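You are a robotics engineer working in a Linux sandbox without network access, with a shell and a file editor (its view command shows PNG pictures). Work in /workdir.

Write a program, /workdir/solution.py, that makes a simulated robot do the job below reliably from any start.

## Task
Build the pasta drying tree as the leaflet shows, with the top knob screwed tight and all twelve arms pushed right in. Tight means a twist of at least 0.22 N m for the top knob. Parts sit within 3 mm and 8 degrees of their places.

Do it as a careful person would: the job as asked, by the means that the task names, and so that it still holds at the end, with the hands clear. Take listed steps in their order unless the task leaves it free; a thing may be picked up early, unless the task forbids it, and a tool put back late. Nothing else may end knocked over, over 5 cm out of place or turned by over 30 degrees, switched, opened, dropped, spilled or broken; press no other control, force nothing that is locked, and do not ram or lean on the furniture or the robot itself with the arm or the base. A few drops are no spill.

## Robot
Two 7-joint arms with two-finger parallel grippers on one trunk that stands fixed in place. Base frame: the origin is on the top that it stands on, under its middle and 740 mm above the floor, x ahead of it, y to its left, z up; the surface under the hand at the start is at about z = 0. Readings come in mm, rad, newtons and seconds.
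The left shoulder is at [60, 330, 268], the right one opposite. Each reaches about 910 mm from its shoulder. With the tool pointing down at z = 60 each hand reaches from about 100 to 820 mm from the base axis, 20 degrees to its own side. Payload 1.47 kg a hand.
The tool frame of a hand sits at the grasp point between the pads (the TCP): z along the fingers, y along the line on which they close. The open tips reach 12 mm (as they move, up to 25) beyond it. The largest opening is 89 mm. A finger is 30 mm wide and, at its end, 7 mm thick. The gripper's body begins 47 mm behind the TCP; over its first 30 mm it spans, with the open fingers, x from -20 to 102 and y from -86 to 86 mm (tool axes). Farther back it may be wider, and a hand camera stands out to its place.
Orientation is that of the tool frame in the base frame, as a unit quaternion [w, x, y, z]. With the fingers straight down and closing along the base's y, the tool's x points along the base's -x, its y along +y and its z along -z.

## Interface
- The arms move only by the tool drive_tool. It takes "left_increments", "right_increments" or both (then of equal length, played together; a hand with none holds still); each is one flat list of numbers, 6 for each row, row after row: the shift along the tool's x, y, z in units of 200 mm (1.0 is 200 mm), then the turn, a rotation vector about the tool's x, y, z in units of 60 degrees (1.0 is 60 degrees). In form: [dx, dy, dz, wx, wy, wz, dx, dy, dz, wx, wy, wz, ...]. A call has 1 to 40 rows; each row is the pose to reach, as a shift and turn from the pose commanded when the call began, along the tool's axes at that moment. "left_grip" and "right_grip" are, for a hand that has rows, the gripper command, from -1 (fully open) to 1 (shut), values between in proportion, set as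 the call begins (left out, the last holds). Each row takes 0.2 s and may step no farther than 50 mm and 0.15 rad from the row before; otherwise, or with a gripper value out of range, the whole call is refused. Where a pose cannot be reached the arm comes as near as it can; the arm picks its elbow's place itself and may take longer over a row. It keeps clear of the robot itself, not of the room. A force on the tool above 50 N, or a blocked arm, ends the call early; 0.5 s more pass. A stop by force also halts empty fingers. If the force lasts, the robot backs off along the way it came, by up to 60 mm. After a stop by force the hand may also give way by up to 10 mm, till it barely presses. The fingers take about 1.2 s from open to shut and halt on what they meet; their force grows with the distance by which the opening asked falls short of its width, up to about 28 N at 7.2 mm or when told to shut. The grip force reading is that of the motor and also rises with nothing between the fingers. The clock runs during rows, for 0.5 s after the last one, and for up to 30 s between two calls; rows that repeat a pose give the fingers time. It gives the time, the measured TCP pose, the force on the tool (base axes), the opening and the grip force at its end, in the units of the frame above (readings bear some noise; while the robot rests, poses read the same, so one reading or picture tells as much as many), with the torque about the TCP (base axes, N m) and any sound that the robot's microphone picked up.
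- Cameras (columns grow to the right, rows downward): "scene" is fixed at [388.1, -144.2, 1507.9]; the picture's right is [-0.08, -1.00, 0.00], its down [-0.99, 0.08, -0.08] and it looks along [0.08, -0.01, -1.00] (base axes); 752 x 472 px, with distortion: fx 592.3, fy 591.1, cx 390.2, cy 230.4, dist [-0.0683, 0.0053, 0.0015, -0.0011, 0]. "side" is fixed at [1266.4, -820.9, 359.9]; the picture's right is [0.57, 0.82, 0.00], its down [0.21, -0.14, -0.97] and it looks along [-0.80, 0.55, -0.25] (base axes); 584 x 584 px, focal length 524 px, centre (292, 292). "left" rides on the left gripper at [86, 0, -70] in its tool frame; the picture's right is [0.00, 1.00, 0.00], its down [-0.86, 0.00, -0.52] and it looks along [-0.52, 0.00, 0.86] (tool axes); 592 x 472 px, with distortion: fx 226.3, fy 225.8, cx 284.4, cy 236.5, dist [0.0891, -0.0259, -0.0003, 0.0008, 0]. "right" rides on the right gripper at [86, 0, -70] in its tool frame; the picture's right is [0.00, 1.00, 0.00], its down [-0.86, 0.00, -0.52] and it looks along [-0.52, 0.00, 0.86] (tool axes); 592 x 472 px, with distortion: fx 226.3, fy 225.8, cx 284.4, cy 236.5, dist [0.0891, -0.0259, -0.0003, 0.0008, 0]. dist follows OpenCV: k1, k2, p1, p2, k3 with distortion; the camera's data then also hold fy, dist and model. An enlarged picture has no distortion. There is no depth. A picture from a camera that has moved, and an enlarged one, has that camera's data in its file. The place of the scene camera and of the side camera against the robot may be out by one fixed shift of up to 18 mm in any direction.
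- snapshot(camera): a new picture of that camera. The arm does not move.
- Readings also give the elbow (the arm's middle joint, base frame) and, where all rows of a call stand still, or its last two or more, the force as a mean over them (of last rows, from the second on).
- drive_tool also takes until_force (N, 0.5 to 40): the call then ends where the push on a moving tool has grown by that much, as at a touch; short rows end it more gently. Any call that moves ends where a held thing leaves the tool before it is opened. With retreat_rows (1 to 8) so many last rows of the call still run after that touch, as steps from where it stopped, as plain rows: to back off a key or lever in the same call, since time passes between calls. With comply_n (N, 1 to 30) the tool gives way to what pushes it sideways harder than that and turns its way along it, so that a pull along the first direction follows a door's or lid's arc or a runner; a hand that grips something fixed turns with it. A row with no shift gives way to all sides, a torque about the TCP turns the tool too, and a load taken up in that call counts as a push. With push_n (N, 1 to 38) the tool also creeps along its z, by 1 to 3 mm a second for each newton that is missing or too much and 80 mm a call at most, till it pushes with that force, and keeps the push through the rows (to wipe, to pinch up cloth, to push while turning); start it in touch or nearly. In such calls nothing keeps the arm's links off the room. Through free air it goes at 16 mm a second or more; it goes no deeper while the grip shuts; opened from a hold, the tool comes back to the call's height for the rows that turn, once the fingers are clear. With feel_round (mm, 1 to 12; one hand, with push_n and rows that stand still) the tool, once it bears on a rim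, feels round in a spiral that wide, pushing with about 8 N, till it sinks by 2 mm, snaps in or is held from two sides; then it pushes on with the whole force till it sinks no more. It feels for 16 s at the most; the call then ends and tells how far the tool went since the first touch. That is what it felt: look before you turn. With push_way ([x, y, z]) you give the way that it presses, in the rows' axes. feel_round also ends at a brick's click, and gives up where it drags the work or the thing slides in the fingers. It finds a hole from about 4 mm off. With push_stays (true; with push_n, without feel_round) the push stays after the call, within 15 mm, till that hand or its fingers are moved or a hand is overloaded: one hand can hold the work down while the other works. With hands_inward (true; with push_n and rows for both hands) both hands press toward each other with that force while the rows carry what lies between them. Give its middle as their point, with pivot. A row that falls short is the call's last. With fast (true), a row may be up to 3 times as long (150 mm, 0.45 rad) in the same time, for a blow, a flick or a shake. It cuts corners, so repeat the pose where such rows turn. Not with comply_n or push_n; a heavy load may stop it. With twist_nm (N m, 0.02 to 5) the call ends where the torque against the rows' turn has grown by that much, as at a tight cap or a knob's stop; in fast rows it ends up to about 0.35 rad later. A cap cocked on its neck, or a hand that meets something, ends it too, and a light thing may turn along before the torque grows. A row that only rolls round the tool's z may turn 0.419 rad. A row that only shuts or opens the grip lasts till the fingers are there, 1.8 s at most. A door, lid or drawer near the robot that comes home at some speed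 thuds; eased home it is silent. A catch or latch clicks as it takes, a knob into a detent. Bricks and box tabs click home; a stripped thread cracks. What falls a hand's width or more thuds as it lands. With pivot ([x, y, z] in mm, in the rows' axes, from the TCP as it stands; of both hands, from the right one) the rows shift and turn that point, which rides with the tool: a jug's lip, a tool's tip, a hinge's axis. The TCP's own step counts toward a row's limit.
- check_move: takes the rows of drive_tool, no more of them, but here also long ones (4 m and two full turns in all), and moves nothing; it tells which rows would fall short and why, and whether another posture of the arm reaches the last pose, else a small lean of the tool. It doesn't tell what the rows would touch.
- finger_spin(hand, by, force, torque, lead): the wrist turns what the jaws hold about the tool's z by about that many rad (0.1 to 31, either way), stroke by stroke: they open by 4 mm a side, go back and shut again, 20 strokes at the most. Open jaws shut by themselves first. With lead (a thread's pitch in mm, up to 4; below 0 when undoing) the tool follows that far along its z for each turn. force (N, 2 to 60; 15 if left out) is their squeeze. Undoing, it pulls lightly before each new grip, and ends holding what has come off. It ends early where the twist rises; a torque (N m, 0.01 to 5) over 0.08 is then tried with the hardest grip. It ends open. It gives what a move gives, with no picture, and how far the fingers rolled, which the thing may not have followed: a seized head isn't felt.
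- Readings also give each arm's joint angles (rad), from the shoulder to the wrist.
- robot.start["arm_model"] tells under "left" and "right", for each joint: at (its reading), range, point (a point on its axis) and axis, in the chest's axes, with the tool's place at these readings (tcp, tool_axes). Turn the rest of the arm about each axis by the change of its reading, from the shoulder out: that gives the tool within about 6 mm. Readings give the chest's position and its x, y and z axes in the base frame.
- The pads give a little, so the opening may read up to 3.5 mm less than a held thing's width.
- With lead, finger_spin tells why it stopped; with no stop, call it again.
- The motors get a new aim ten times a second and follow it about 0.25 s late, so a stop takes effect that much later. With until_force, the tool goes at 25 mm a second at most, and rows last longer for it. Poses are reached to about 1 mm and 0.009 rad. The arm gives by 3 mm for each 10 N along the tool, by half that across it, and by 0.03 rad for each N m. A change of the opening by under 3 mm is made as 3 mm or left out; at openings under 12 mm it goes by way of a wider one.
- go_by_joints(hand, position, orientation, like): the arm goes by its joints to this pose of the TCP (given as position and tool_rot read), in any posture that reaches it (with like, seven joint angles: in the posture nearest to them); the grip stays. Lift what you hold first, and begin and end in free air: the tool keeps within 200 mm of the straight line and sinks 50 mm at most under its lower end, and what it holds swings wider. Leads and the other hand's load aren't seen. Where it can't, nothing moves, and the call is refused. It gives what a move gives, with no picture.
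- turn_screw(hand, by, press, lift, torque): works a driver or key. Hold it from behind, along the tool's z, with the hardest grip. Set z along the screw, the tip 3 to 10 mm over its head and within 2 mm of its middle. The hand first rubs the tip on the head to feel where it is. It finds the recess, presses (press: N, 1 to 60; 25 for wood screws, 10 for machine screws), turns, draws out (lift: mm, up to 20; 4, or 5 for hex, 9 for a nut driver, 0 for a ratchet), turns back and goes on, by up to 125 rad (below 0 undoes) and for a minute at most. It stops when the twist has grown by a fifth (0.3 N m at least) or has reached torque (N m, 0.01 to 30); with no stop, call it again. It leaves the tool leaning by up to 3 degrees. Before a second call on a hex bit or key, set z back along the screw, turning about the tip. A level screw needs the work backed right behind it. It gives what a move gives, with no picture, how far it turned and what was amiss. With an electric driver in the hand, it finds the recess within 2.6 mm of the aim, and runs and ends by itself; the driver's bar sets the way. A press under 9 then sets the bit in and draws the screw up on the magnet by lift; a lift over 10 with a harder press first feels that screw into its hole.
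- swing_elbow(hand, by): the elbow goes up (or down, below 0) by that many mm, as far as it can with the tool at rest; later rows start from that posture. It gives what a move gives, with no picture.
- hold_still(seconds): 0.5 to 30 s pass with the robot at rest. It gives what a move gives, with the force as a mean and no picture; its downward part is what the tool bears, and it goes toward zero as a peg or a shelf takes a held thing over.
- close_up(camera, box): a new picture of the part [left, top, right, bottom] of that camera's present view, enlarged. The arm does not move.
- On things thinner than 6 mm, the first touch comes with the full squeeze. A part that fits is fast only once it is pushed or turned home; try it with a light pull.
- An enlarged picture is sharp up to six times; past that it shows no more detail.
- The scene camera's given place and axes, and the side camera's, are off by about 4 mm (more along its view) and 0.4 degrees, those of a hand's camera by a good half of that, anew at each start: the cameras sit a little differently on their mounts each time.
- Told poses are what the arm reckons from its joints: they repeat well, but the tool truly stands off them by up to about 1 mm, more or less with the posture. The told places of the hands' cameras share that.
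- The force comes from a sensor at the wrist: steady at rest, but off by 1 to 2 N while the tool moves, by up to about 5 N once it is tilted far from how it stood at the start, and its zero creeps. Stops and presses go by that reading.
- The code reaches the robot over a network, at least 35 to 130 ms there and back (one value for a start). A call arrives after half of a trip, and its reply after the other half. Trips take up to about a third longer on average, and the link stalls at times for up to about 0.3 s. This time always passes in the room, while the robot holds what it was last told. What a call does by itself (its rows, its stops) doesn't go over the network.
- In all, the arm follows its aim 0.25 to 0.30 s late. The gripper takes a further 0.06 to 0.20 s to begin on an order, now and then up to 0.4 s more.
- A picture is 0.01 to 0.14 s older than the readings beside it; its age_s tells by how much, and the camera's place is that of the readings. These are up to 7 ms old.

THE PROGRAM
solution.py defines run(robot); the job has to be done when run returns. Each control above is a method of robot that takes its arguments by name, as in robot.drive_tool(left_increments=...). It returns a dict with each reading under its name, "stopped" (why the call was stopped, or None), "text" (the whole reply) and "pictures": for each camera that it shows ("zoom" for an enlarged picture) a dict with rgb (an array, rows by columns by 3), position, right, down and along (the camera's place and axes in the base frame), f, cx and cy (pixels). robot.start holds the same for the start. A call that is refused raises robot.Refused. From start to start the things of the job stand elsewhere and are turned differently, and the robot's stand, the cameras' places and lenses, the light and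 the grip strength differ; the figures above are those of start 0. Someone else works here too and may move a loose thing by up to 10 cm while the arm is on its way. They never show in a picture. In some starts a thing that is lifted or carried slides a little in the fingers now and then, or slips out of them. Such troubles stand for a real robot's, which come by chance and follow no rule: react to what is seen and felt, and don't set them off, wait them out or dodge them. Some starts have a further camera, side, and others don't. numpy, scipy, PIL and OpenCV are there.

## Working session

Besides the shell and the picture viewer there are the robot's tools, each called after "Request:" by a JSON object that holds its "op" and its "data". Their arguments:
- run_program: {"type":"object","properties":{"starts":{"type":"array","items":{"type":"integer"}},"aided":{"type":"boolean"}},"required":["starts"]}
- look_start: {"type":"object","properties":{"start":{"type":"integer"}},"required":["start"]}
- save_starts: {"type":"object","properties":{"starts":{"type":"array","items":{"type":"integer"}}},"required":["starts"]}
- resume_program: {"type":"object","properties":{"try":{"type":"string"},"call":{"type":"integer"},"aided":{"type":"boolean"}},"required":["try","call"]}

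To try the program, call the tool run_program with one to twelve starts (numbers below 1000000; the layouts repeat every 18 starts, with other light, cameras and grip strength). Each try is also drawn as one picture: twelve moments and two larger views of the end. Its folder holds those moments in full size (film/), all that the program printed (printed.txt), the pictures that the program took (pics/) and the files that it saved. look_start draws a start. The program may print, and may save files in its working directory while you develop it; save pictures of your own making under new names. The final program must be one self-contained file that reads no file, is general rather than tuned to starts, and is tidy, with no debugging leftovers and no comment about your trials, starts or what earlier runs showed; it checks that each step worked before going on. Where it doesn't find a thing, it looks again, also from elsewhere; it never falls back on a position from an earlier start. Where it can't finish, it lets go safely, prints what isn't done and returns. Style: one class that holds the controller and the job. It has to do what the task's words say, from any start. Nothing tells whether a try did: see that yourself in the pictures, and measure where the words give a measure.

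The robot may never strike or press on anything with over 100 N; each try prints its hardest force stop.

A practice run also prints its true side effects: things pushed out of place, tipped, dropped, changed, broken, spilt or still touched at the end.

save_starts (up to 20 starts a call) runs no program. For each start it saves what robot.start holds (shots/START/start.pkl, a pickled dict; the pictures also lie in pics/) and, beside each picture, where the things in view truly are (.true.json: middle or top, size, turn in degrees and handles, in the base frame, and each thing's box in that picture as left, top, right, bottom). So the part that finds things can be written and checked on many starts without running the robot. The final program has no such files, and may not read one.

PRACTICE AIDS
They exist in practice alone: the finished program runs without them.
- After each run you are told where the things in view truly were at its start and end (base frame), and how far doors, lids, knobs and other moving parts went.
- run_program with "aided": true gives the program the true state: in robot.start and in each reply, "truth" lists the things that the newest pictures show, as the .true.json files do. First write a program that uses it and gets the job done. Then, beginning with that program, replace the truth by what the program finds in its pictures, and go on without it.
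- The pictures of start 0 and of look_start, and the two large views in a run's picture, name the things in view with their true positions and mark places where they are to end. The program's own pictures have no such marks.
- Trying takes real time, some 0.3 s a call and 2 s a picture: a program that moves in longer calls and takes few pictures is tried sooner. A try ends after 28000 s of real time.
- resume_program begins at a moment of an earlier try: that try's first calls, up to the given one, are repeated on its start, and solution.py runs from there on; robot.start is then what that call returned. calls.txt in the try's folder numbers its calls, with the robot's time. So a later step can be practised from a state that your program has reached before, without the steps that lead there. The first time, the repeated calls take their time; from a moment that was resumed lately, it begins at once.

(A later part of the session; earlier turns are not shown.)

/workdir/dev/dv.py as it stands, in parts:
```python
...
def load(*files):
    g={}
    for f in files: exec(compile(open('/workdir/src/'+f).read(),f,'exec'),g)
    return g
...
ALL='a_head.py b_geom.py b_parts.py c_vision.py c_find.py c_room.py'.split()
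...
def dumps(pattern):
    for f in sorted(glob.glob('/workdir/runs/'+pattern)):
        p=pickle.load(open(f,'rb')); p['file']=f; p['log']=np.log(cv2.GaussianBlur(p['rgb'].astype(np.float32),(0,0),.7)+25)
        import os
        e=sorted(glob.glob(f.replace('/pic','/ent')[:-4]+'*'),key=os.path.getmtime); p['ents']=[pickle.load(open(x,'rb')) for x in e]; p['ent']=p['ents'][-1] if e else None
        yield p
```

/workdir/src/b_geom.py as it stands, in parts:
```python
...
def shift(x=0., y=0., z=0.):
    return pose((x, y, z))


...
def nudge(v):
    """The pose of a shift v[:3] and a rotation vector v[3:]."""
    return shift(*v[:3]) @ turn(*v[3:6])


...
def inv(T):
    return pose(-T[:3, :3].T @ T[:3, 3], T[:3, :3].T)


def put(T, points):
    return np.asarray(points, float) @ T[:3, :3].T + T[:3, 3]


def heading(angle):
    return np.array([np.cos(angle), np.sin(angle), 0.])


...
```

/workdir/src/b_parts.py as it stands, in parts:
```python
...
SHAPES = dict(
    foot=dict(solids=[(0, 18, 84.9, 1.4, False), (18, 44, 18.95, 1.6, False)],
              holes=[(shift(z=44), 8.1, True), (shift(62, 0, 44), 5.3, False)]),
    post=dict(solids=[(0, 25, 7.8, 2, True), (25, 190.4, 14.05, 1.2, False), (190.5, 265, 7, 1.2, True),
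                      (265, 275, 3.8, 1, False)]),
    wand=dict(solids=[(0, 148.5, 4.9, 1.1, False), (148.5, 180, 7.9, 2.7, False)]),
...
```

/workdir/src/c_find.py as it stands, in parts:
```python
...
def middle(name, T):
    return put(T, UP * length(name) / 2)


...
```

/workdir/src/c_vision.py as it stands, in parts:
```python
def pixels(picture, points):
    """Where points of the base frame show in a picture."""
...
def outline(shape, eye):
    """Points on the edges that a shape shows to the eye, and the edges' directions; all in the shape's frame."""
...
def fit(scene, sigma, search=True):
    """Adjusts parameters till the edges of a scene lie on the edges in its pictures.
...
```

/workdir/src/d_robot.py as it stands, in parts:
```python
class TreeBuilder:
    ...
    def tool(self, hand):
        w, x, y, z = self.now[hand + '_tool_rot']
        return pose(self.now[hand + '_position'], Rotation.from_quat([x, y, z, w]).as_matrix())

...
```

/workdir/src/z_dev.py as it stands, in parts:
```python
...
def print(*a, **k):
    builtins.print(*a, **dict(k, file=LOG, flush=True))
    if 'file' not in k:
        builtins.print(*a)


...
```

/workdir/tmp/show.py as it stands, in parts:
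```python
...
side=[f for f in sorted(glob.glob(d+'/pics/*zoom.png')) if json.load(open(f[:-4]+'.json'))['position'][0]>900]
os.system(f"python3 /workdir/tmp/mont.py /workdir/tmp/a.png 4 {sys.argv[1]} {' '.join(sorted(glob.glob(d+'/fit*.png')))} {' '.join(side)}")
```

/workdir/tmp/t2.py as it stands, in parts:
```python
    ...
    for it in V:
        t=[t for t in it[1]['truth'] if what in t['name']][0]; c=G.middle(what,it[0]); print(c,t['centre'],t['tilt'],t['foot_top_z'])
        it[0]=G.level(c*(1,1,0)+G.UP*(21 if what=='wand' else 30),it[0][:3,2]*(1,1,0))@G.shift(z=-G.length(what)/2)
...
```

```bash
cd /workdir; cat src/g_arms.py; cat dev/dv.py tmp/ed.py tmp/lp.sh tmp/un.sh build.py
```

```text
    # ----- the arms

    def rack_arm(self, hand, user):
        """Lays the held arm into an empty place of a rack, from where the hand named user can take it."""
        def effort(T):
            return min([cost for cost, _ in self.rate_grips(user, ('arm', T, 0), self.grips('arm', T))], default=np.inf)

        slots = sorted(self.slots, key=effort)
        slots = [T for T in slots if effort(T) < np.inf and effort(T) < effort(slots[0]) + 3]
        if not slots:
            self.set_down(hand, self.handy_places(user, 'arm'))
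            return
        place = self.set_down(hand, slots + [T @ END_FOR_END for T in slots])
        self.slots = [T for T in self.slots if np.linalg.norm(middle('arm', T) - middle('arm', place)) > 10]

    def fetch_arm(self, hand):
        """Takes an arm out of a rack. One that lies elsewhere or too far away is first brought to a rack."""
        def farness(part):
            return np.subtract(*(np.linalg.norm(middle(*part[:2]) - SHOULDER[h]) for h in (hand, OTHER[hand])))

        for _ in range(4):
            share = sum(hole not in self.arms or hole + 6 not in self.arms for hole in range(6))
            options = []
            for rank, part in enumerate(sorted((part for part in self.loose if part[0] == 'arm'), key=farness)):
                for taker in (h for h in HANDS if not self.held[h] and (rank < share or not options)):
                    direct = taker == hand and racked(part[1])
                    toil = rank / 4 + 12 * (not direct) + 8 * (taker != hand) + 20 * max(0, .8 - part[2])
                    if toil < min([option[0] for option in options], default=np.inf):
                        rated = self.rate_grips(taker, part, self.grips(*part[:2], not racked(part[1])))
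                        options += [(cost + toil, taker, part, grip) for cost, grip in rated[:1]]
            if not options:
                raise RuntimeError(f'there is no arm for the {hand} hand')
            _, taker, guess, grip = min(options, key=lambda option: option[0])
            self.log('fetch_arm', hand, taker, middle(*guess[:2]), [round(o[0], 1) for o in options])  #D
            part = self.hover(taker, guess, grip)
            if racked(part[1]) == racked(guess[1]):
                self.take(taker, part, self.grips(*part[:2], not racked(part[1])))
                if racked(part[1]):
                    self.slots.append(level(middle(*part[:2]) * (1, 1, 0) + 22 * UP, part[1][:3, 2] * (1, 1, 0)) @ shift(z=-75))
                    if taker == hand:
                        return
                self.rack_arm(taker, hand)
        raise RuntimeError(f'the {hand} hand did not get an arm')

    def plan_pair(self, tree, hole, angle=0., samples=90):
        """The cost and the postures for both hands to fill a pair of holes, or to turn the tree by its arms."""
        rims = [put(tree, rim(158, False, 12)[0] + z * UP) for z in (223, 271)[:2 - hole % 2]]
        things = np.vstack([capsule(name, tree @ SEATS[name]) for name in SEATS]
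                           + [np.c_[ring, np.roll(ring, 1, 0), np.full(12, 8)] for ring in rims])
        stages = [(0, shift(0, 70, 45) @ ARM_GRIP)] + [(spin, shift(z=HOME) @ ARM_GRIP) for spin in np.linspace(0, angle, 3 if angle else 1)]
        stages += [(0, shift(0, 28, 105) @ ARM_GRIP), (0, shift(z=HOME) @ END_PUSH)] * (not angle)
        found = []
        for hand, end in pair(hole).items():
            poses = [tree @ turn(z=spin) @ hole_frame(end) @ T for spin, T in stages]
            cost, ways = self.distinct(hand, *self.postures(hand, poses, things, samples=samples, width=24), 14, .02)
            if not len(cost):
                return np.inf, None
            centres, radii = (part[..., 7:len(ARM_BALLS), :] for part in np.split(
                np.array([[self.as_capsules(hand, q)[:, 3:] for q in way] for way in ways]), [3], axis=3))
            found.append((cost, ways, centres, radii[0, 0, :, 0]))
        (cost_l, ways_l, centres_l, radii_l), (cost_r, ways_r, centres_r, radii_r) = found
        apart = np.linalg.norm(centres_l[:, None, :, :, None] - centres_r[None, :, :, None], axis=-1)
        gap = (apart - radii_l[:, None] - radii_r).min((2, 3, 4))
        cost = np.where(gap > 25, np.maximum(cost_l[:, None], cost_r) + (np.maximum(0, 60 - gap) / 18) ** 2, np.inf)
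        i, j = np.unravel_index(np.argmin(cost), cost.shape)
        return cost[i, j], {'left': ways_l[i], 'right': ways_r[j]}

    def facing_costs(self, site):
        """The cost of filling a pair of holes at a site, for each of the facings."""
        return np.array([self.plan_pair(shift(*site) @ turn(z=facing), 0, samples=45)[0] for facing in FACINGS])

    def open_holes(self):
        """The holes of the pairs that are not done: those of the lower hub as long as it has any."""
        holes = [hole for hole in range(12) if not all(self.arms.get(end) for end in pair(hole).values())]
        return [hole for hole in holes if hole % 2] or holes

    def choose_pair(self):
        """The right hand's hole of the pair to be filled next. Turns the tree if no pair is handy."""
        if self.ease is None:
            self.ease = np.minimum(self.facing_costs(self.tree[:3, 3]), 50)
            self.log('ease', self.ease.round(1))  #D

        def ease(hole, angle=0.):
            return np.interp(wrap(bearing(self.tree[:3, 0]) + angle + hole * 30 * DEG), FACINGS, self.ease, 50, 50)

        for _ in range(3):
            holes = [hole for hole in self.open_holes()
                     if not any(self.held[hand] and end in self.arms for hand, end in pair(hole).items())]
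            begun = [hole for hole in holes if any(end in self.arms for end in pair(hole).values())]
            best = min(begun or holes, key=ease)
            done = [hole for hole in range(12) if all(self.arms.get(end) for end in pair(hole).values())]
            handles = [hole for hole in done if hole % 2 == 0] or done
            if ease(best) < self.ease.min() + 2.5 or any(self.held.values()):
                break
            later = [hole for hole in range(12) if hole not in done]
            options = sorted((max(ease(hole), ease(hole, angle)) + min(ease(h, angle) for h in begun or holes) + abs(angle)
                              - sum(ease(h, angle) < self.ease.min() + 2.5 for h in later), hole, angle)
                             for hole in handles for angle in np.r_[-90:-5:10, 10:95:10] * DEG
                             if min(ease(h, angle) for h in begun or holes) < ease(best) - 1)
            option = next((option for option in options[:8] if self.plan_pair(self.tree, *option[1:])[0] < ease(best) + 3), None)
            if option is None:
                break
            self.turn_tree(*option[1:])
        self.log('pair', best, round(np.degrees(wrap(bearing(self.tree[:3, 0]) + best * 30 * DEG))), ease(best))  #D
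        return best

    def locate_hub(self, hand, picture, hole):
        """The tree's frame as a picture of a hole's hub shows it."""
        hub, holes = shift(z=hole_frame(hole)[2, 3]), range(hole % 2, 12, 2)
        shapes = [(self.stack(hub[2, 3] - 20, [h for h in holes if h not in self.arms]), inv(hub))]
        shapes += [(SHAPES['arm'], inv(hub) @ hole_frame(h) @ shift(z=HOME)) for h in holes if self.arms.get(h)]
        return self.locate(hand, picture, shapes, self.tree @ hub, [4, 4, .5, .01, .01, .05]) @ inv(hub)

    def around_hole(self, hole, out):
        """Points that frame a hub and the line out of one of its holes."""
        return put(self.tree @ hole_frame(hole), [(x, y, z) for x in (-36, 36) for y in (-16, 16) for z in (-25, out)])

    def face_pair(self, hole, angle=0.):
        """Brings the hands to two opposite holes, with the empty ones open."""
        cost, ways = self.plan_pair(self.tree, hole, angle)
        self.log('face', hole, np.degrees(angle), cost)  #D
        if cost == np.inf or not any(self.enter(hand, ways[hand]) and self.travel(OTHER[hand], ways[OTHER[hand]][0])
                                     for hand in HANDS):
            raise RuntimeError('the hands found no way to the tree')
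        empty = [hand for hand in HANDS if not self.held[hand]]
        if empty:
            self.grip(empty, 38)

    def aim_pair(self, hole):
        """The frames of two opposite holes, as each hand's camera shows them. An empty hand takes hold of the arm there."""
        self.go({hand: self.tree @ hole_frame(end) @ (shift(z=45) if self.held[hand] else shift(0, 45, 30)) @ ARM_GRIP
                 for hand, end in pair(hole).items()}, 15)
        trees = {}
        for hand, end in pair(hole).items():
            points = self.around_hole(end, 190)
            picture = self.check_hold(hand, points) if self.held[hand] else self.picture(hand, points)
            trees[hand] = self.locate_hub(hand, picture, end)
        self.settle(trees)
        frames = {hand: trees[hand] @ hole_frame(end) for hand, end in pair(hole).items()}
        sag = {hand: 0 if self.arms[end] else 6 for hand, end in pair(hole).items() if not self.held[hand]}
        if sag:
            self.go({hand: frames[hand] @ shift(0, 25, HOME) @ ARM_GRIP for hand in sag})
            self.go({hand: frames[hand] @ shift(0, -sag[hand], HOME) @ ARM_GRIP for hand in sag}, 5, until_force=5)
            self.tare(sag)
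            self.grip(sag, 0, 1)
            self.move({hand: frames[hand] @ shift(z=HOME) @ ARM_GRIP for hand in sag}, 3)
        return frames

    def settle(self, trees):
        """Takes the mean of what the two cameras tell of the tree's frame."""
        self.tree = trees['left'] @ nudge(offset(inv(trees['left']) @ trees['right']) / 2)
        self.tree[2, 3] = 0

    def turn_tree(self, hole, angle):
        """Turns the tree where it stands, by two opposite arms."""
        self.face_pair(hole, angle)
        self.aim_pair(hole)
        before = {hand: self.tool(hand) for hand in HANDS}
        if all(abs(self.opening(hand) - 12) < 3.5 for hand in HANDS):
            turns = [self.tree @ turn(z=a) @ inv(self.tree) for a in np.linspace(0, angle, int(abs(angle) / .04) + 2)[1:]]
            self.drive({hand: [T @ before[hand] for T in turns + turns[-1:]] for hand in HANDS}, until_force=12)
        turned = np.mean([offset(self.tool(hand) @ inv(before[hand]))[5] for hand in HANDS])
        self.tree = self.tree @ turn(z=turned)
        self.log('turned', np.degrees([angle, turned]), self.force('left'), self.force('right'))  #D
        self.grip(HANDS, 34, 1)
        self.rise(HANDS, 75, 15)
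        if abs(turned) < abs(angle) / 2:
            raise RuntimeError('the tree does not turn')

    def start_pair(self, hole):
        """Sticks the held arms into two opposite holes and presses them as far as the fingers' friction allows."""
        frames = self.aim_pair(hole)
        holds = {hand: inv(self.tool(hand)) @ frames[hand] @ shift(z=HOME) for hand in HANDS}
        # The camera is least sure of a tilt about this point, so the tip feels for its hole that way.
        pivot = shift(0, 35, 75)
        for tilt in np.array([0, 1, -1, 2, -2, 3, -3, 4, -4]) * 1.5 * DEG:
            loose = [hand for hand in HANDS if self.held[hand]]
            if loose:
                holds.update({hand: self.held[hand][1] @ pivot @ turn(x=tilt) @ inv(pivot) for hand in loose})
                self.go({hand: frames[hand] @ shift(z=33) @ inv(holds[hand]) for hand in loose}, 6)
                self.tare(loose)
                self.press(frames, holds, 8, 2 * HOME)
                for (hand, end), pull in zip(pair(hole).items(), self.press(frames, holds, -3)[1]):
                    if hand in loose and pull < -1.2:
                        self.held[hand], self.arms[end] = None, False
        loose = [hand for hand in HANDS if self.held[hand]]
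        if loose:
            self.move({hand: frames[hand] @ shift(z=48) @ inv(holds[hand]) for hand in loose}, 6)
        else:
            self.press(frames, holds, 30, 2 * HOME - 2)
            self.press(frames, holds, 0)
        if len(loose) < 2:
            self.grip([hand for hand in HANDS if hand not in loose], 38, 1)
        if loose:
            self.rise(HANDS, 75, 15)
            raise RuntimeError('an arm did not go into its hole')

    def inspect_pair(self, hole):
        """Measures two opposite arms from two places each. Returns the holes' frames and the arms' poses."""
        def placed(x):
            return frames[hand] @ shift(z=26) @ turn(x=x[1] + .02, y=x[2]) @ shift(z=x[0] - 10)

        pictures, trees, frames, poses = {hand: [] for hand in HANDS}, {}, {}, {}
        for up, out in ((28, 28), (28, 105)):
            self.go({hand: self.tree @ hole_frame(end) @ shift(0, up, out) @ ARM_GRIP for hand, end in pair(hole).items()}, 20)
            for hand, end in pair(hole).items():
                pictures[hand].append(self.picture(hand, self.around_hole(end, 185)))
        for hand, end in pair(hole).items():
            trees[hand] = self.locate_hub(hand, pictures[hand][0], end)
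            frames[hand] = trees[hand] @ hole_frame(end)
            x, share = fit(lambda x: [(shape, T, picture) for picture in pictures[hand] for shape, T in (
                (SHAPES['arm'], placed(x)), (self.stack(200), trees[hand]))], [5, .045, .03])
            poses[hand] = placed(x)
            self.log('inspect', hand, offset(inv(frames[hand]) @ poses[hand])[2:5] * (1, 57.3, 57.3), share)  #D
            for picture in pictures[hand]:  #D
                self.draw(picture, [(SHAPES['arm'], poses[hand])])  #D
            if share[::2].mean() < .45:
                del self.arms[end]
                self.suspect(put(frames[hand], 90 * UP), 200)
        self.settle(trees)
        if not all(end in self.arms for end in pair(hole).values()):
            self.rise(HANDS, 45)
            raise RuntimeError('an arm is missing from its hole')
        return frames, poses

    def push_pair(self, frames, poses):
        """Pushes two opposite arms by their outer ends, lifting them level first."""
        holds = dict.fromkeys(HANDS, inv(END_PUSH))
        self.go({hand: poses[hand] @ shift(0, 4, 28) @ END_PUSH for hand in HANDS}, 15, width=0)
        self.go({hand: poses[hand] @ shift(z=4) @ END_PUSH for hand in HANDS}, 8)
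        self.tare(HANDS)
        self.press(poses, holds, 4, -12)
        self.move({hand: frames[hand] @ shift(z=(inv(frames[hand]) @ self.tool(hand) @ holds[hand])[2, 3]) @ END_PUSH
                   for hand in HANDS}, 3)
        radii, pushes = self.press(frames, holds, 40, 2 * HOME - 8)
        self.log('pressed', radii, radii.sum(), pushes)  #D
        self.press(frames, holds, 0)
        self.move({hand: frames[hand] @ shift(0, 5, 40) @ END_PUSH for hand in HANDS}, 10, 0)
        self.move({hand: frames[hand] @ shift(0, 40, 95) @ ARM_GRIP for hand in HANDS}, 15, 0, width=38)

    def fit_pair(self):
        """Fills two opposite holes at once, so that the two pushes cancel and the tree stays standing."""
        missing = 12 - len(self.arms) - sum(map(bool, self.held.values()))
        if not self.search({'arm': missing}, 1):
            self.search({'arm': min(missing, 2)}, 8)
        hole = self.choose_pair()
        for hand, end in pair(hole).items():
            if end not in self.arms and not self.held[hand]:
                self.fetch_arm(hand)
        self.face_pair(hole)
        if any(self.held.values()):
            self.start_pair(hole)
        for pushes in range(3):
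            frames, poses = self.inspect_pair(hole)
            home = pushes and all((inv(frames[hand]) @ poses[hand])[2, 3] < HOME + 1.6 for hand in HANDS)
            if home or pushes == 2:
                break
            self.push_pair(frames, poses)
        self.rise(HANDS, 45)
        if not home:
            raise RuntimeError('two arms are not right in')
        self.arms.update(dict.fromkeys(pair(hole).values(), True))
"""offline helpers"""
import sys,pickle,glob,json,time
import numpy as np, cv2
np.set_printoptions(precision=2,suppress=True,linewidth=220)
def load(*files):
    g={}
    for f in files: exec(compile(open('/workdir/src/'+f).read(),f,'exec'),g)
    return g
def truth(s):
    T={}
    for f in glob.glob(f'/workdir/shots/{s%18}/pics/*.true.json'):
        for t in json.load(open(f))['things']: T[(t['name'],tuple(t['centre']))]=t
    return list(T.values())
def pictures(g,s,kind=None):
    """survey pictures of run 013 with calibrated mounts"""
    from types import SimpleNamespace as NS
    G=NS(**g); D=pickle.load(open(f'/workdir/runs/013_start{s}/survey.pkl','rb')); out=[]; M={}
    fb=np.array([(x,sd*51,z,9) for x in(-6,6) for sd in(1,-1) for z in range(-22,14,6)]+[(0,sd*y,z,r) for sd in(1,-1) for y,z,r in((58,-32,20),(70,-48,22))],float)
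    for d in D:
        p=d['p']; p['log']=np.log(cv2.GaussianBlur(p['rgb'].astype(np.float32),(0,0),.7)+25); h=d['h']
        if h not in M:
            q=dict(p,eye=G.CAMERA,blockers=np.zeros((0,4))); x,_=G.fit(lambda x:[(G.FINGERS,G.shift(*x),q)],[2,2,2]); M[h]=G.shift(*-x)@G.CAMERA
        u,_,v=np.linalg.svd(np.c_[p['right'],p['down'],p['along']]); p['told']=G.pose(p['position'],u@v)
        p['eye']=d['T']@M[h]; B=[np.c_[G.put(d['T'],fb[:,:3]),fb[:,3]]]
        for k in G.HANDS:
            t=G.ARM_BALLS*[1,1,G.MIRROR[k][0],1,1]
            t=t[t[:,0]<7] if k==h else np.vstack([t,[(7,0,50,-15,30),(7,0,-50,-15,30)]])
            P,R=G.link_frames(k,d['q'][k]); l=t[:,0].astype(int); B.append(np.c_[P[0,l]+np.einsum('kij,kj->ki',R[0,l],t[:,1:4]),t[:,4]])
        B+=[np.linspace(m[[0,1,2,6]],m[3:],n) for m,n in zip(G.MAST,(2,4,14,5))]
        p['blockers']=np.vstack(B); p['kind']=d['kind']; p['h']=h
        if kind in(None,d['kind']): out.append(p)
    return out
def true_parts(g,s):
    from types import SimpleNamespace as NS
    G=NS(**g); out=[]
    for t in truth(s):
        n=t['name']; c=np.array(t['centre']); a=t['yaw']*G.DEG
        if 'arm' in n: u=G.heading(a); out.append(('arm',G.level(c-75*u,u)))
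        elif 'post' in n or 'wand' in n: u=G.heading(a+np.pi/2); out.append((n.split()[1],G.level(c-t['size'][2]/2*u,u)))
        else: out.append(('foot' if 'foot' in n else 'spacer' if 'spacer' in n else n.split()[0],G.shift(c[0],c[1],0)@G.turn(z=a-(30*G.DEG if 'foot' in n else 0))))
    return out
STARTS=[18,19,20,21,22,23,24,25,26,27,28,35]
ALL='a_head.py b_geom.py b_parts.py c_vision.py c_find.py c_room.py'.split()
def builder(ck):
    """an offline builder from a checkpoint"""
    from types import SimpleNamespace as NS
    g={}; src=''.join(open(f'/workdir/src/{n}.py').read() for n in 'a_head b_geom b_parts c_vision c_find c_room d_robot e_see f_job g_arms h_main'.split())
    exec(compile(src,'all','exec'),g)
    D=pickle.load(open(ck,'rb')); b=g['TreeBuilder'](NS(start=D['now'])); b.__dict__.update(D)
    b.cloud=np.float64(b.cloud)
    if len(b.cloud): b.update_map()
    b.log=lambda *a: print(*a); b.draw=lambda *a: None
    return b,NS(**g)
def dumps(pattern):
    for f in sorted(glob.glob('/workdir/runs/'+pattern)):
        p=pickle.load(open(f,'rb')); p['file']=f; p['log']=np.log(cv2.GaussianBlur(p['rgb'].astype(np.float32),(0,0),.7)+25)
        import os
        e=sorted(glob.glob(f.replace('/pic','/ent')[:-4]+'*'),key=os.path.getmtime); p['ents']=[pickle.load(open(x,'rb')) for x in e]; p['ent']=p['ents'][-1] if e else None
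        yield p
def sub(f,a,b):
    f='/workdir/src/'+f; s=open(f).read(); assert s.count(a)==1,(f,s.count(a),a); open(f,'w').write(s.replace(a,b))
def method(f,name,new):
    """replaces a def (method or function) by new text"""
    import re
    f='/workdir/src/'+f; s=open(f).read()
    m=re.search(r'^( *)def '+name+r'\(',s,re.M); assert m,name
    e=re.compile(r'\n\n+(?='+(' {0,%d}'%len(m[1]))+r'\S)').search(s,m.end())
    end=e.start()+1 if e else len(s)
    new=new.strip('\n')
    if new: s=s[:m.start()]+new+'\n'+s[end:]
    else: s=s[:m.start()-1]+s[end:]
    open(f,'w').write(s)
#!/bin/bash
# lp.sh run from to : log with compact press rows, between call numbers
awk -v a=$2 -v b=$3 '($1+0>=a && $1+0<=b) || (/^[A-Z]/ && n>=a && n<=b) {print} $1+0>0{n=$1}' /workdir/runs/$1/log.txt | awk '{gsub(/\[ */,"["); gsub(/  +/," "); print}' | awk -F'[][]' '{if ($1 ~ /^[0-9]+ [0-9]+ -?[0-9]+ $/) print $1, $2, "|", $6; else print}' | cut -c1-${4:-190}
#!/bin/bash
# unpack dumps of all runs
cd /workdir/runs; for z in */dump.zip; do [ -f "$z" ] && python3 -c "
import zipfile,sys,os
zipfile.ZipFile('$z').extractall(os.path.dirname('$z')); os.remove('$z')"; done; true
"""python3 build.py [final] [stop=words] [resume=ckfile]"""
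import sys,re
a=dict((s.split('=',1)+[''])[:2] for s in sys.argv[1:])
src=''.join(open(f'/workdir/src/{n}.py').read() for n in 'a_head b_geom b_parts c_vision c_find c_room d_robot e_see f_job g_arms h_main'.split())
if 'final' in a: src=''.join(l for l in src.splitlines(True) if not l.rstrip().endswith('#D'))
else: src+=f"\nSTOP={a.get('stop')!r}\nRESUME={a.get('resume')!r}\n"+open('/workdir/src/z_dev.py').read()
if 'script' in a: src+='\n'+open(a['script']).read()
compile(src,'solution.py','exec'); open('/workdir/solution.py','w').write(src); print(len(src.splitlines()),'lines')
```

```bash
cd /workdir; cat tmp/t7.py; ls runs; nproc; cat tmp/wall.py
```

```text
import sys; sys.path.insert(0,'/workdir/dev')
from dv import *
from types import SimpleNamespace as NS
G=NS(**load(*ALL))
seen=set()
for p in dumps('017_*/pic0*.pkl'):
    if p['by']!='check_hold': continue
    name,hold=p['held']; key=(p['file'][:28],name,p['hand'])
    if key in seen: continue
    seen.add(key); tool=p['tool']
    def moved(x): return G.nudge(np.r_[x[:5],0])@hold@G.turn(z=x[5])
    out=[]
    for sg,se in (([.5,.3,.5,.004,.003,.08],True),([4,.6,4,.015,.06,.1],False),([4,.6,4,.015,.06,.1],True)):
        x,sh=G.fit(lambda x:[(G.SHAPES[name],tool@moved(x),p)],sg,se)
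        d=(tool@moved(x)-tool@hold)[:3,3]; a=G.unit((tool@hold-p['eye'])[:3,3]*(1,1,0))
        out.append('%.2f %5.1f %5.1f %5.1f %4.1f %5.1f |'%(sh[0],d@a,np.cross(a,d)[2],d[2],np.degrees(np.hypot(*x[3:5])),np.degrees(x[5])))
    t=[t for t in p['truth'] if name in t['name']]
    e=''
    if t:
        d=t[0]['centre']-G.middle(name,tool@hold); e='%5.1f %5.1f %5.1f'%(d@a,np.cross(a,d)[2],d[2])+' tilt %s'%t[0].get('tilt')
    print(p['file'][23:25],p['n'],name.ljust(6),*out,e)
002_start12
003_start12
004_start12
005_start12
006_start12
007_start12
008_start12
009_start12
010_start12
011_start12
012_start12
013_start18
013_start19
013_start20
013_start21
013_start22
013_start23
013_start24
013_start25
013_start26
013_start27
013_start28
013_start35
014_start12
015_start0
015_start12
016_start0
016_start12
017_start36
017_start37
017_start39
017_start40
017_start41
017_start42
017_start43
017_start44
017_start46
018_start40
019_start43
020_start40
021_start40
022_start40
023_start40
024_start40
2
import sys; sys.path.insert(0,'/workdir/dev')
from dv import *
ims=[]
for s in (36,37,39,40,41,42,43,44,46):
    ck=sorted(glob.glob(f'/workdir/runs/017_start{s}/ck*'))[-1]; b,G=builder(ck); P=b.cloud; S=G.SHOULDER['right']
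    # table's front edge gives the direction
    T=G.MAP[G.level_cells(P,0,12,1)]; T=T[T[:,0]>-150]
    w,a=min((np.ptp(np.percentile(T@G.heading(a),[.3,99.7])),a) for a in np.radians(np.arange(-180,-80,.25)))
    W=P[(P[:,2]>280)&(P[:,2]<420)&((P-S)@G.heading(a)>60)]
    n=G.heading(a); d=(P-S)@n
    H=G.height_map(b.cloud,b.known); line=S+np.arange(0,300,2.)[:,None]*n; edge=np.argmax(H[G.cells_under(line)]>1000)*2
    im=np.zeros((300,260,3),np.uint8); ok=(d>-120)&(d<399)&(P[:,2]>-50)&(P[:,2]<549)
    im[(275-P[ok,2]/2).astype(int).clip(0,299),((d[ok]+120)/2).astype(int)]=255
    for ckk in sorted(glob.glob(f'/workdir/runs/017_start{s}/ck*'))[-3:] if s==42 else [ck]:
        bb,_=builder(ckk)
        for c in bb.as_capsules('right',bb.joints('right'))[:12]: cv2.circle(im,(int(60+(c[:3]-S)@n/2),int(275-c[2]/2)),int(c[6]/2),(0,255,0))
        if s==42: print(bb.joints('right'))
    cv2.line(im,(int(60+edge/2),0),(int(60+edge/2),399),(0,0,255)); cv2.putText(im,f'{s} {edge:.0f} {np.degrees(a):.0f} w{w:.0f}',(5,15),0,.5,(0,255,255)); ims.append(im)
cv2.imwrite('/workdir/tmp/r.png',np.vstack([np.hstack(ims[:5]),np.hstack(ims[5:]+[ims[0]*0])]))
```

```bash
cd /workdir; for r in 017_start40 017_start43 017_start36; do echo $r; grep -A28 -m1 "seat knob" runs/$r/log.txt | cut -c1-200; done; ls runs/017_start40 | grep -v -E "^(pic|ent|fit|ck)"; grep -A22 -m1 "seat wand" runs/017_start44/log.txt | cut -c1-160
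```

```text
017_start40
284 434 seat knob -3.27 -1.77 [ 0.3 -0.3 -0.4]
284 434 == screw the knob tight cpu 67 real 482
285 437 stroke 0 [ 353.6 -281.7  326.8] [-1.11 -1.08  0.72  2.28  0.63  1.73  1.83] [ 0.3  0.  -0.3] -0.01 35.0 None
289 447 stroke 1 [ 354.1 -281.1  329. ] [-1.03 -1.02  0.7   2.28  0.59  1.68  1.6 ] [-1.   1.   6.6] 0.03 35.7 None
293 458 stroke 2 [ 353.3 -281.6  325.8] [-1.02 -1.01  0.7   2.29  0.58  1.68  1.6 ] [-0.5  1.   0. ] 0.03 35.3 None
297 469 stroke 3 [ 353.9 -280.9  325.2] [-1.02 -1.01  0.71  2.28  0.58  1.68  1.59] [-1.1  1.3  2.2] 0.04 35.3 None
301 480 stroke 4 [ 354.3 -281.7  324.4] [-1.02 -1.01  0.71  2.29  0.58  1.67  1.6 ] [-1.3  1.7  2.8] 0.04 35.3 None
305 491 stroke 5 [ 353.7 -281.6  323.6] [-1.01 -1.01  0.7   2.29  0.58  1.67  1.61] [-1.2  1.5  2.2] 0.07 35.3 None
309 502 stroke 6 [ 354.2 -281.2  322.9] [-1.01 -1.    0.71  2.29  0.58  1.66  1.61] [-1.3  1.4  2.5] 0.02 35.3 None
313 514 stroke 7 [ 354.4 -281.1  321.9] [-1.   -1.    0.7   2.29  0.58  1.66  1.59] [-1.1  1.9  1.6] 0.03 35.3 None
317 522   ! drive_tool stopped in row 6 (right hand): the torque grew by the amount asked
317 522 stroke 8 [ 353.  -282.   320.8] [-0.25 -0.7   0.31  2.35  0.17  1.43 -0.64] [-1.7  0.4 -0.2] -0.13 35.3 stopped in row 6 (right hand): the torque grew by the amount asked; the commanded pose i
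318 523     0.08 -0.63 320.8
319 525     0.14 -0.62 320.8
320 526     0.15 -0.6 320.9
321 527     0.18 -0.58 320.9
322 528     0.2 -0.56 320.9
323 530     0.21 -0.55 320.9
324 531     0.23 -0.53 320.7
325 532     0.25 -0.51 320.6
326 534     0.27 -0.5 320.6
327 535     0.27 -0.48 320.6
328 536     0.29 -0.46 320.7
329 537     0.3 -0.45 320.6
333 543   ! drive_tool stopped in row 2 (right hand): the torque grew by the amount asked
333 543 stroke 9 [ 353.1 -282.5  320.6] [ 0.12 -0.66  0.04  2.36  0.    1.41 -1.9 ] [ 0.1  0.8 -0.1] -0.34 35.7 stopped in row 2 (right hand): the torque grew by the amount asked; the commanded pose i
334 544     -0.13 -1.89 320.6
335 546     -0.0 -1.87 320.6
336 547     -0.01 -1.85 320.6
017_start43
196 293 seat knob 4.08 5.58 [0.  0.  0.2]
196 293     6 [-0.1  0.   4.1] [-0.3  0.2  0.1] [0.  0.2 0.6]
197 294     6 [-0.2 -0.2  4.1] [ 0.1 -0.2  0.1] [0.  0.2 3.9]
198 295     6 [0.1 0.2 4.1] [ 0.1 -0.1  0.1] [-0.4 -0.1  5.5]
199 296     6 [-0.3  0.1  4.1] [ 0.1 -0.2 -0.2] [0.1 0.1 6. ]
200 297     6 [-0.5 -0.2  4.1] [ 0.1  0.3 -0. ] [0.1 0.4 5.4]
201 298     6 [-0.3 -0.   4.1] [-0.1 -0.1 -0. ] [0.3 0.1 5.8]
202 299     6 [-0.3 -0.1  4.1] [ 0.1 -0.2  0. ] [-0.1  0.2  5.6]
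202 299     0 [-0.3 -0.1  4.1] [ 0.1 -0.2  0. ] [-0.1  0.2  5.6]
203 300     0 [0.5 0.5 4. ] [ 0.4 -0.2  0. ] [-0.1 -0.2  0.8]
205 302   hold right knob [ 0.02  0.03 -0.  ] [0.01 0.04 0.  ] [0.74] [ 0.15  0.05 -0.45] [0.01 0.69 0.  ] [0.75]
205 302   locate right [ 0.44 -0.06  0.36] [ 0.01 -0.24  0.01] [0.84 0.74]
209 307   ! drive_tool stopped in row 4 (right hand): the force on the tool changed by as much as was asked
209 307 seat knob 3.66 5.16 [ 0.1 -0.1 -0.3]
209 307     6 [-0.4 -0.9  3.7] [ 0.1  0.  -0.2] [ 0.1  0.1 -0.8]
210 308     6 [0.3 0.1 2.8] [ 0.   0.2 -0.2] [-0.1 -0.2  1.7]
211 309     6 [ 0.2 -0.2  2.7] [0.  0.2 0.2] [ 0.3 -0.2  5.3]
212 310     6 [ 0.2 -0.1  2.7] [-0.3  0.1  0. ] [ 0.4 -0.6  5.5]
213 311     6 [ 0.2 -0.4  2.7] [-0.3  0.3 -0.4] [-0.1 -2.   4.9]
214 312     6 [ 0.2 -0.7  2.9] [-0.3  0.  -0.4] [-0.1 -1.9  6.4]
215 313     6 [ 0.1 -0.6  2.8] [0.1 0.3 0.6] [ 0.2 -1.   7. ]
216 314     6 [-0.4 -0.5  2.8] [-0.1  0.1  0.3] [ 0.5 -0.4  7.2]
216 314     0 [-0.4 -0.5  2.8] [-0.1  0.1  0.3] [ 0.5 -0.4  7.2]
217 315     0 [-0.2  0.7  2.6] [0.4 0.1 0.3] [-0.4 -0.6 -0.1]
219 317   hold right knob [0.06 0.01 0.07] [-0.    0.03  0.  ] [0.82] [ 0.04  0.02 -0.11] [-0.01  1.02  0.  ] [0.79]
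219 317   locate right [ 6.66 -6.43  0.11] [-0.21  0.14  0.01] [0.47 0.82]
223 323   ! drive_tool stopped in row 3 (right hand): the force on the tool changed by as much as was asked
223 323 seat knob 9.09 10.59 [ 0.4  0.1 -0.1]
223 323     6 [-0.6 -1.2  9.1] [-0.9 -0.   0. ] [ -0.3   0.2 -33.1]
017_start36
247 382 seat knob 5.19 6.69 [-0.2 -0.1  0.9]
247 382     6 [ 0.1 -0.6  5.2] [ 0.4 -0.1 -0.1] [ 0.2  0.4 -1.8]
248 383     6 [0.3 0.3 5.2] [-0.1  0.1  0.1] [-0.  -0.1  0.6]
249 384     6 [ 0.4 -0.3  5.1] [-0.3  0.1  0.1] [-0.2  0.4  3.8]
250 385     6 [ 0.1 -0.4  4.8] [-0.3  0.1  0.2] [0.2 0.5 5.2]
251 386     6 [-0.3 -1.   5. ] [-0.1 -0.2  0.1] [0.4 0.5 7. ]
252 387     6 [-0.1 -1.   4.9] [-0.1 -0.3  0.2] [0.3 0.6 7.1]
253 388     6 [-0.5 -0.7  5. ] [-0.   0.1  0.3] [0.1 0.4 5.5]
254 389     6 [-0.2 -0.8  5. ] [-0.  -0.1  0.2] [-0.4  0.3  5.5]
255 390     6 [ 0.2 -0.9  5.2] [-0.2 -0.   0. ] [-0.1  0.6  5.8]
256 392     6 [ 0.4 -0.6  5.2] [-0.3 -0.1  0.1] [0.2 0.7 5.5]
257 393     6 [ 0.  -0.9  4.9] [-0.1  0.1  0.4] [-0.2  0.2  5.3]
258 394     6 [ 0.1 -1.3  4.9] [ 0.  -0.   0.4] [-0.2  0.5  5.2]
259 396     6 [ 0.8 -0.8  4.7] [-0.1  0.3 -0. ] [-0.2  0.4  5.4]
260 397     6 [ 0.3 -1.2  5. ] [ 0.   0.1 -0.1] [0.2 0.6 5.8]
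261 399     6 [ 0.1 -1.1  4.9] [-0.1 -0.2  0.3] [-0.3  0.1  5.3]
262 400     6 [ 1.  -1.1  5. ] [ 0.  -0.3  0.1] [-0.3  0.3  5.2]
263 402     6 [ 0.7 -0.5  4.7] [-0.1  0.1 -0. ] [ 0.1 -0.1  5.3]
264 403     6 [ 0.8 -0.3  4.7] [-0.  0.  0.] [0.  0.  5.5]
265 405     6 [ 0.5 -1.1  4.8] [ 0.   0.2 -0. ] [-0.3  0.4  5.7]
266 406     6 [0.8 0.1 4.8] [0.2 0.1 0. ] [-0.3  0.2  5.5]
267 409     6 [ 0.1 -0.4  4.6] [ 0.2 -0.1  0. ] [ 0.4 -0.3  5.3]
268 410     6 [ 0.  -0.4  4.6] [0.3 0.3 0. ] [ 0.6 -0.1  5.4]
269 412     6 [ 0.3 -0.7  4.6] [0.2 0.1 0.2] [-0.5  0.5  5.2]
270 414     6 [ 0.2 -0.6  4.5] [ 0.2 -0.2  0. ] [-0.2  0.3  5. ]
271 414     6 [ 0.2 -0.   4.8] [ 0.  -0.1  0. ] [-0.3  0.   5. ]
272 415     6 [0.3 0.1 4.8] [-0.  -0.2  0. ] [-0.2  0.   6.4]
272 415     0 [0.3 0.1 4.8] [-0.  -0.2  0. ] [-0.2  0.   6.4]
273 416     0 [-0.4  0.   4.8] [0.2 0.1 0. ] [-0.   0.2  2.1]
calls.txt
film
film.png
log.txt
printed.txt
solution.py
95 131 seat wand -1.96 24.04 [0.  0.2 1. ]
95 131     6 [-0.8 -0.3 -2. ] [-0.   0.  -0.1] [0.  0.4 0.8]
96 132     6 [-0.7  0.1 -2.2] [-0.3  0.1 -0. ] [-0.4 -0.7  5.5]
97 133     6 [-0.4 -0.3 -2.2] [-0.1  0.1  0.3] [ 0.3 -1.   5.8]
98 134     6 [-0.2 -0.5 -2.2] [-0.2  0.3  0.2] [ 1.2 -0.8  6.3]
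99 135     6 [-0.7  0.2 -2.1] [-0.1  0.4  0.3] [-1.5 -0.4  5.4]
100 136     6 [-1.   0.4 -2. ] [-0.1  0.5  0.4] [-0.2  0.1  5.2]
100 136     0 [-1.   0.4 -2. ] [-0.1  0.5  0.4] [-0.2  0.1  5.2]
101 137     0 [ 0.2 -0.2 -1.6] [ 0.2  0.1 -0.1] [-0.2  0.3  0. ]
103 139   hold right wand [-0.03  0.01  0.06] [-0.01 -0.01  0.  ] [0.96] [0.85 0.05 0.94] [ 0.01 -0.88  0.  ] [1.]
103 139   locate right [ 1.42  0.77 -0.11] [-0.  0. -0.] [0.53 0.96]
107 144   ! drive_tool stopped in row 6 (right hand): the force on the tool changed by as much as was asked
107 144 seat wand -2.04 23.96 [-0.4  0.4  1. ]
107 144     6 [ 0.  1. -2.] [0.4 0.2 0. ] [ 0.3 -0.   0.8]
108 145     6 [ 0.2  0.6 -2.2] [-0.2 -0.2  0. ] [ 0.7 -0.1  5.6]
109 146     6 [ 0.1  0.7 -2.1] [-0.  -0.2 -0.3] [1.9 1.  5.7]
110 147     6 [-0.   0.7 -2.2] [-0.1  0.   0.2] [1.3 1.1 5.6]
111 148     6 [-0.6 -0.1 -2.1] [-0.2  0.2  0.3] [-0.  -0.1  5.2]
112 149     6 [-1.2 -0.  -2.5] [-0.1  0.3  0.1] [1.  0.8 5.4]
112 149     0 [-1.2 -0.  -2.5] [-0.1  0.3  0.1] [1.  0.8 5.4]
113 150     0 [ 0.6 -0.3 -1.5] [ 0.1 -0.1  0.1] [0.  0.1 0.1]
115 151   hold right wand [0.03 0.04 0.06] [-0.03 -0.    0.  ] [1.] [0.78 0.05 0.63] [-0.03 -0.72  0.  ] [1.]
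115 151   locate right [ 1.55  0.84 -0.04] [-0.  0. -0.] [0.52 1.  ]
```

```bash
cd /workdir; for r in 017_start43 017_start36 017_start40; do echo $r; grep -E "knob|seat |post stands" runs/$r/log.txt | grep -v -E "found|loose" | head -24 | cut -c1-200; done; python3 tmp/t7.py | grep knob
```

```text
017_start43
58 84 seat post -19.64 5.36 [ 1.6 -1.6 -2.5]
63 90 post stands [ 0.83 -0.1   0.39] [ 0.07 -0.24 -0.15] [0.68]
85 124 seat wand -26.13 -0.13 [ 0.4 -1.3  0.9]
121 180 seat cherry -78.77 0.23 [ 0.2 -0.1  0. ]
145 219 seat spacer -56.41 0.59 [-0.5 -0.3  4.5]
163 245 seat walnut -12.92 24.08 [0.4 0.  0.4]
169 252 seat walnut -37.22 -0.22 [ 0.3 -0.2  0.4]
171 256 == fit the knob cpu 30 real 288
171 256 fetch knob [('left', inf), ('right', 3.3)]
180 268 measure knob [135.57 -95.08  15.  ] [-0.06  0.  ] [0.71] False True
183 275 take right knob [-0.28  0.17  0.  ] 35.6
192 288   hold right knob [ 0.07  0.05 -0.17] [-0.01  0.02 -0.  ] [0.63] [ 2.44  0.03 -3.95] [ 0.02  0.25 -0.  ] [0.78]
196 293 seat knob 4.08 5.58 [0.  0.  0.2]
205 302   hold right knob [ 0.02  0.03 -0.  ] [0.01 0.04 0.  ] [0.74] [ 0.15  0.05 -0.45] [0.01 0.69 0.  ] [0.75]
209 307 seat knob 3.66 5.16 [ 0.1 -0.1 -0.3]
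219 317   hold right knob [0.06 0.01 0.07] [-0.    0.03  0.  ] [0.82] [ 0.04  0.02 -0.11] [-0.01  1.02  0.  ] [0.79]
223 323 seat knob 9.09 10.59 [ 0.4  0.1 -0.1]
242 341   hold right knob [-0.16  0.09 -0.1 ] [-0.02 -0.01  0.  ] [0.52] [ 8.82  0.54 -1.43] [-0.1   3.35 -0.  ] [0.48]
Could not fit the knob: the tree does not look as it should
242 341 == fit the knob cpu 31 real 432
245 343   hold right knob [-0.08  0.13 -0.07] [-0.03 -0.    0.  ] [0.39] [ 8.51  0.41 -0.58] [-0.06  4.36 -0.  ] [0.47]
Could not fit the knob: the tree does not look as it should
245 343 == fit the knob cpu 31 real 438
248 345   hold right knob [-0.14  0.   -0.07] [-0.01 -0.    0.  ] [0.53] [ 2.12  0.37 -4.08] [-0.06  0.26 -0.  ] [0.57]
017_start36
68 99 seat post -12.1 12.9 [ 0.3 -0.1 -2.7]
73 104 post stands [-0.99 -0.68  0.53] [-0.45  0.63  0.46] [0.64]
94 132 seat wand 5.97 31.97 [0.  0.3 0.7]
102 142 seat wand -18.41 7.59 [-0.2  0.5 -0.2]
111 151 seat wand -21.13 4.87 [-0.2  0.5 -0.1]
119 159 seat wand -24.25 1.75 [-0.1  0.3  0. ]
139 190 seat cherry -79.45 -0.45 [ 0.2 -0.2 -0.3]
181 256 seat spacer -56.76 0.24 [-0.4 -0.1  4.2]
201 287 seat walnut -37.4 -0.4 [-0.4 -0.2  4. ]
203 290 == fit the knob cpu 35 real 343
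203 290 fetch knob [('left', inf), ('right', 6.8)]
204 292 == fit the knob cpu 44 real 354
204 292 fetch knob [('left', inf), ('right', 6.8)]
204 292 == fit the knob cpu 53 real 363
204 292 fetch knob [('left', inf), ('right', 6.8)]
220 342 measure knob [  62.55 -171.43   15.  ] [-0.  0.] [0.7] False True
223 348 take right knob [-0.29 -0.2  -0.8 ] 35.9
243 377   hold right knob [-0.09  0.17 -0.15] [-0.06  0.01 -0.  ] [0.65] [ 3.68  0.17 -6.  ] [-0.05  0.02 -0.  ] [0.88]
247 382 seat knob 5.19 6.69 [-0.2 -0.1  0.9]
276 419   hold right knob [-0.35 -0.18  0.21] [ 0.03 -0.03  0.  ] [0.62] [1.36 0.03 0.03] [-0.02 -4.83  0.  ] [0.88]
280 424 seat knob 5.58 7.08 [-0.2 -0.2  0.3]
307 460 seat knob 2.99 4.49 [0.4 0.7 0.2]
334 496   hold right knob [-0.02 -0.03 -0.47] [-0.   -0.02 -0.  ] [0.82] [ 0.4  -0.05 -0.94] [-0.   -0.49  0.  ] [0.83]
Could not fit the knob: the tree does not look as it should
017_start40
125 198 seat post -15.64 9.36 [-0.2  0.3 -0.6]
130 204 post stands [-0.53 -0.17 -0.34] [0.04 0.07 0.04] [0.82]
174 263 seat wand -1.47 24.53 [0.  0.3 0.2]
188 283 seat wand -27.49 -1.49 [2.2 2.5 1.2]
208 316 seat cherry -78.99 0.01 [-0.1 -0.2 -0.8]
238 362 seat spacer -56.79 0.21 [-0.7  0.   4. ]
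257 392 seat walnut -36.64 0.36 [-0.2  0.   0.4]
259 396 == fit the knob cpu 65 real 446
259 396 fetch knob [('left', inf), ('right', 9.5)]
267 407 measure knob [ 159.43 -239.18   15.  ] [-0.05  0.  ] [0.7] False True
270 414 take right knob [-0.58  0.23  0.4 ] 35.3
280 429   hold right knob [-0.11  0.06  0.04] [-0.01  0.01  0.  ] [0.28] [-6.33 -0.31  0.22] [ 0.03 -2.3   0.  ] [0.51]
284 434 seat knob -3.27 -1.77 [ 0.3 -0.3 -0.4]
284 434 == screw the knob tight cpu 67 real 482
36 243 knob   0.97   0.2   0.2   0.6  0.1  -0.0 | 0.95  -0.1   0.3   0.9  0.3   0.0 | 0.95  -0.1   0.3   0.9  0.3   0.0 | 
40 280 knob   0.35   0.0   0.1   0.0  0.0  -0.0 | 0.38   0.2   0.2  -0.0  0.4  -0.0 | 0.54   0.0  -1.0   9.5  1.9  -0.0 | 
43 192 knob   0.79   0.2   0.1   0.1  0.0   0.0 | 0.92   0.8   0.0  -0.9  0.3   0.0 | 0.92   0.8   0.0  -0.9  0.3   0.0 | 
46 212 knob   0.92  -0.0   0.1   0.3  0.0  -0.0 | 0.92  -0.3   0.1   0.5  0.3   0.0 | 0.92  -0.3   0.1   0.5  0.3   0.0 | 
```

```bash
cd /workdir; cat > tmp/t8.py <<'E'
import sys; sys.path.insert(0,'/workdir/dev')
from dv import *
from types import SimpleNamespace as NS
G=NS(**load(*ALL))
ims=[]
for p in dumps('017_*/pic0*.pkl'):
    if p['by']!='check_hold' or p['held'][0]!='wand': continue
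    name,hold=p['held']; tool=p['tool']
    frame=p['tree']@G.shift(62,0,44)
    x,sh=G.fit(lambda x:[(G.CUP,frame@G.nudge(x)@G.shift(z=-26),p),(G.SHAPES['wand'],tool@hold,p)],[4,4,.5,1e-4,1e-4,1e-4])
    cup=(frame@G.nudge(x))[:3,3]
    tf=[t for t in p['truth'] if 'foot' in t['name']]; tw=[t for t in p['truth'] if 'wand' in t['name']]
    s=''
    if tf:
        c=np.array(tf[0]['centre']); tc=c*(1,1,0)+62*G.heading(np.radians(tf[0]['yaw']-30)); s+=' cuperr %s'%(cup-tc)[:2]
    if tw: s+=' miderr %s tilt %s z %s'%(G.middle('wand',tool@hold)-tw[0]['centre'],tw[0].get('tilt'),tw[0].get('foot_top_z'))
    print(p['file'][23:25],p['n'],x[:3],sh,s,'tip z',(tool@hold)[2,3].round(1))
    im=p['rgb'][...,::-1].copy(); u=G.pixels(p,cup).astype(int)
    for T,S in ((frame@G.nudge(x)@G.shift(z=-26),G.CUP),):
        for v in G.pixels(p,G.put(T,G.outline(S,G.put(G.inv(T),p['eye'][:3,3]))[0])): cv2.circle(im,tuple(v.round().astype(int).tolist()),1,(0,255,0),-1)
    im=cv2.copyMakeBorder(im,200,200,200,200,0)[u[1]+200-110:u[1]+200+110,u[0]+200-130:u[0]+200+130].copy()
    cv2.putText(im,p['file'][23:25]+' %d'%p['n'],(3,14),0,.5,(0,255,255)); ims.append(im)
ims=ims[:15]; ims+=[ims[0]*0]*(-len(ims)%5)
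cv2.imwrite('/workdir/tmp/a.png',np.vstack([np.hstack(ims[i:i+5]) for i in range(0,len(ims),5)]))
E
python3 tmp/t8.py
```

```text
36 90 [0.47 0.33 0.19] [0.88 0.2 ]  cuperr [-0.57 -0.56] miderr [-0.19  0.15 22.06] tilt 178 z [43.0, 224.0] tip z 66.1
37 147 [ 0.2  -0.76  0.36] [0.98 0.86]  cuperr [0.6  1.25] miderr [ 0.47  0.06 -0.66] tilt 1 z [59.0, 239.0] tip z 58.3
37 159 [ 0.2  -0.66  0.44] [0.98 0.98]  cuperr [0.56 1.16] miderr [ 1.11 -1.17 -2.56] tilt 2 z [60.0, 240.0] tip z 57.4
37 171 [-0.04 -0.93  0.34] [0.97 1.  ]  cuperr [0.89 1.29] miderr [ 1.23 -1.42 -2.08] tilt 2 z [60.0, 241.0] tip z 57.9
37 183 [ 0.05 -1.15  0.4 ] [0.98 0.92]  cuperr [0.91 1.53] miderr [ 1.85 -1.43 -3.56] tilt 2 z [62.0, 242.0] tip z 58.4
37 197 [-0.2  -0.96  0.59] [0.97 0.92]  cuperr [1.05 1.24] miderr [ 1.27 -0.98 -3.21] tilt 2 z [62.0, 242.0] tip z 58.8
37 217 [ 0.02 -1.02  0.58] [0.97 0.84]  cuperr [0.88 1.4 ] miderr [ 1.66 -1.11 -3.53] tilt 3 z [61.0, 241.0] tip z 57.5
37 237 [-0.28 -1.43  0.68] [0.98 0.52]  cuperr [1.33 1.62] miderr [ 1.79 -1.67 -3.1 ] tilt 2 z [61.0, 242.0] tip z 57.9
37 258 [-0.08 -1.32  0.64] [0.98 0.9 ]  cuperr [1.11 1.62] miderr [ 2.19 -1.69 -3.2 ] tilt 1 z [61.0, 241.0] tip z 57.8
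37 280 [ 0.1  -1.51  0.62] [0.97 0.56]  cuperr [1.04 1.87] miderr [ 2.4  -2.53 -2.96] tilt 1 z [60.0, 240.0] tip z 57.0
39 62 [-0.17 -0.44  0.38] [0.98 0.98]  cuperr [-0.53  0.27] miderr [-0.52  0.61  0.89] tilt 0 z [57.0, 238.0] tip z 57.9
40 151 [ 0.3  -0.27  0.38] [1.   0.44]  cuperr [ 0.37 -0.46] miderr [-0.24  0.08  0.36] tilt 0 z [57.0, 237.0] tip z 57.4
40 154 [ 0.36 -0.12  0.53] [1.   0.98]  cuperr [ 0.48 -0.35] miderr [ 0.54  1.02 -1.13] tilt 1 z [59.0, 239.0] tip z 57.9
40 157 [ 0.17 -0.46  0.43] [1. 1.]  cuperr [ 0.18 -0.58] miderr [ 0.28  1.57 -1.1 ] tilt 1 z [59.0, 239.0] tip z 57.9
40 161 [ 0.34 -0.4   0.4 ] [1.   0.98]  cuperr [ 0.36 -0.59] miderr [ 0.49  1.16 -1.36] tilt 2 z [59.0, 239.0] tip z 57.6
40 164 [-0.01 -0.51  0.32] [1.   0.98]  cuperr [-0.01 -0.56] miderr [-0.66  1.01 -1.23] tilt 1 z [58.0, 239.0] tip z 56.8
40 167 [ 0.34 -0.41  0.36] [1.   0.98]  cuperr [ 0.36 -0.61] miderr [ 0.27  1.26 -1.33] tilt 1 z [59.0, 239.0] tip z 57.7
40 170 [ 0.11 -0.54  0.45] [1.   0.98]  cuperr [ 0.09 -0.64] miderr [-0.14  1.28 -1.45] tilt 1 z [59.0, 239.0] tip z 57.6
42 91 [0. 0. 0.] [0.   0.76]  cuperr [ 0.21 -0.04] miderr [-0.34 -0.07 -1.08] tilt 90 z [76.0, 95.0] tip z 85.2Traceback (most recent call last):
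  File "/workdir/tmp/t8.py", line 22, in <module>
    cv2.putText(im,p['file'][23:25]+' %d'%p['n'],(3,14),0,.5,(0,255,255)); ims.append(im)
    ~~~~~~~~~~~^^^^^^^^^^^^^^^^^^^^^^^^^^^^^^^^^^^^^^^^^^^^^^^^^^^^^^^^^^
cv2.error: OpenCV(4.12.0) :-1: error: (-5:Bad argument) in function 'putText'
> Overload resolution failed:
>  - Layout of the output array img is incompatible with cv::Mat
>  - Expected Ptr<cv::UMat> for argument 'img'
```

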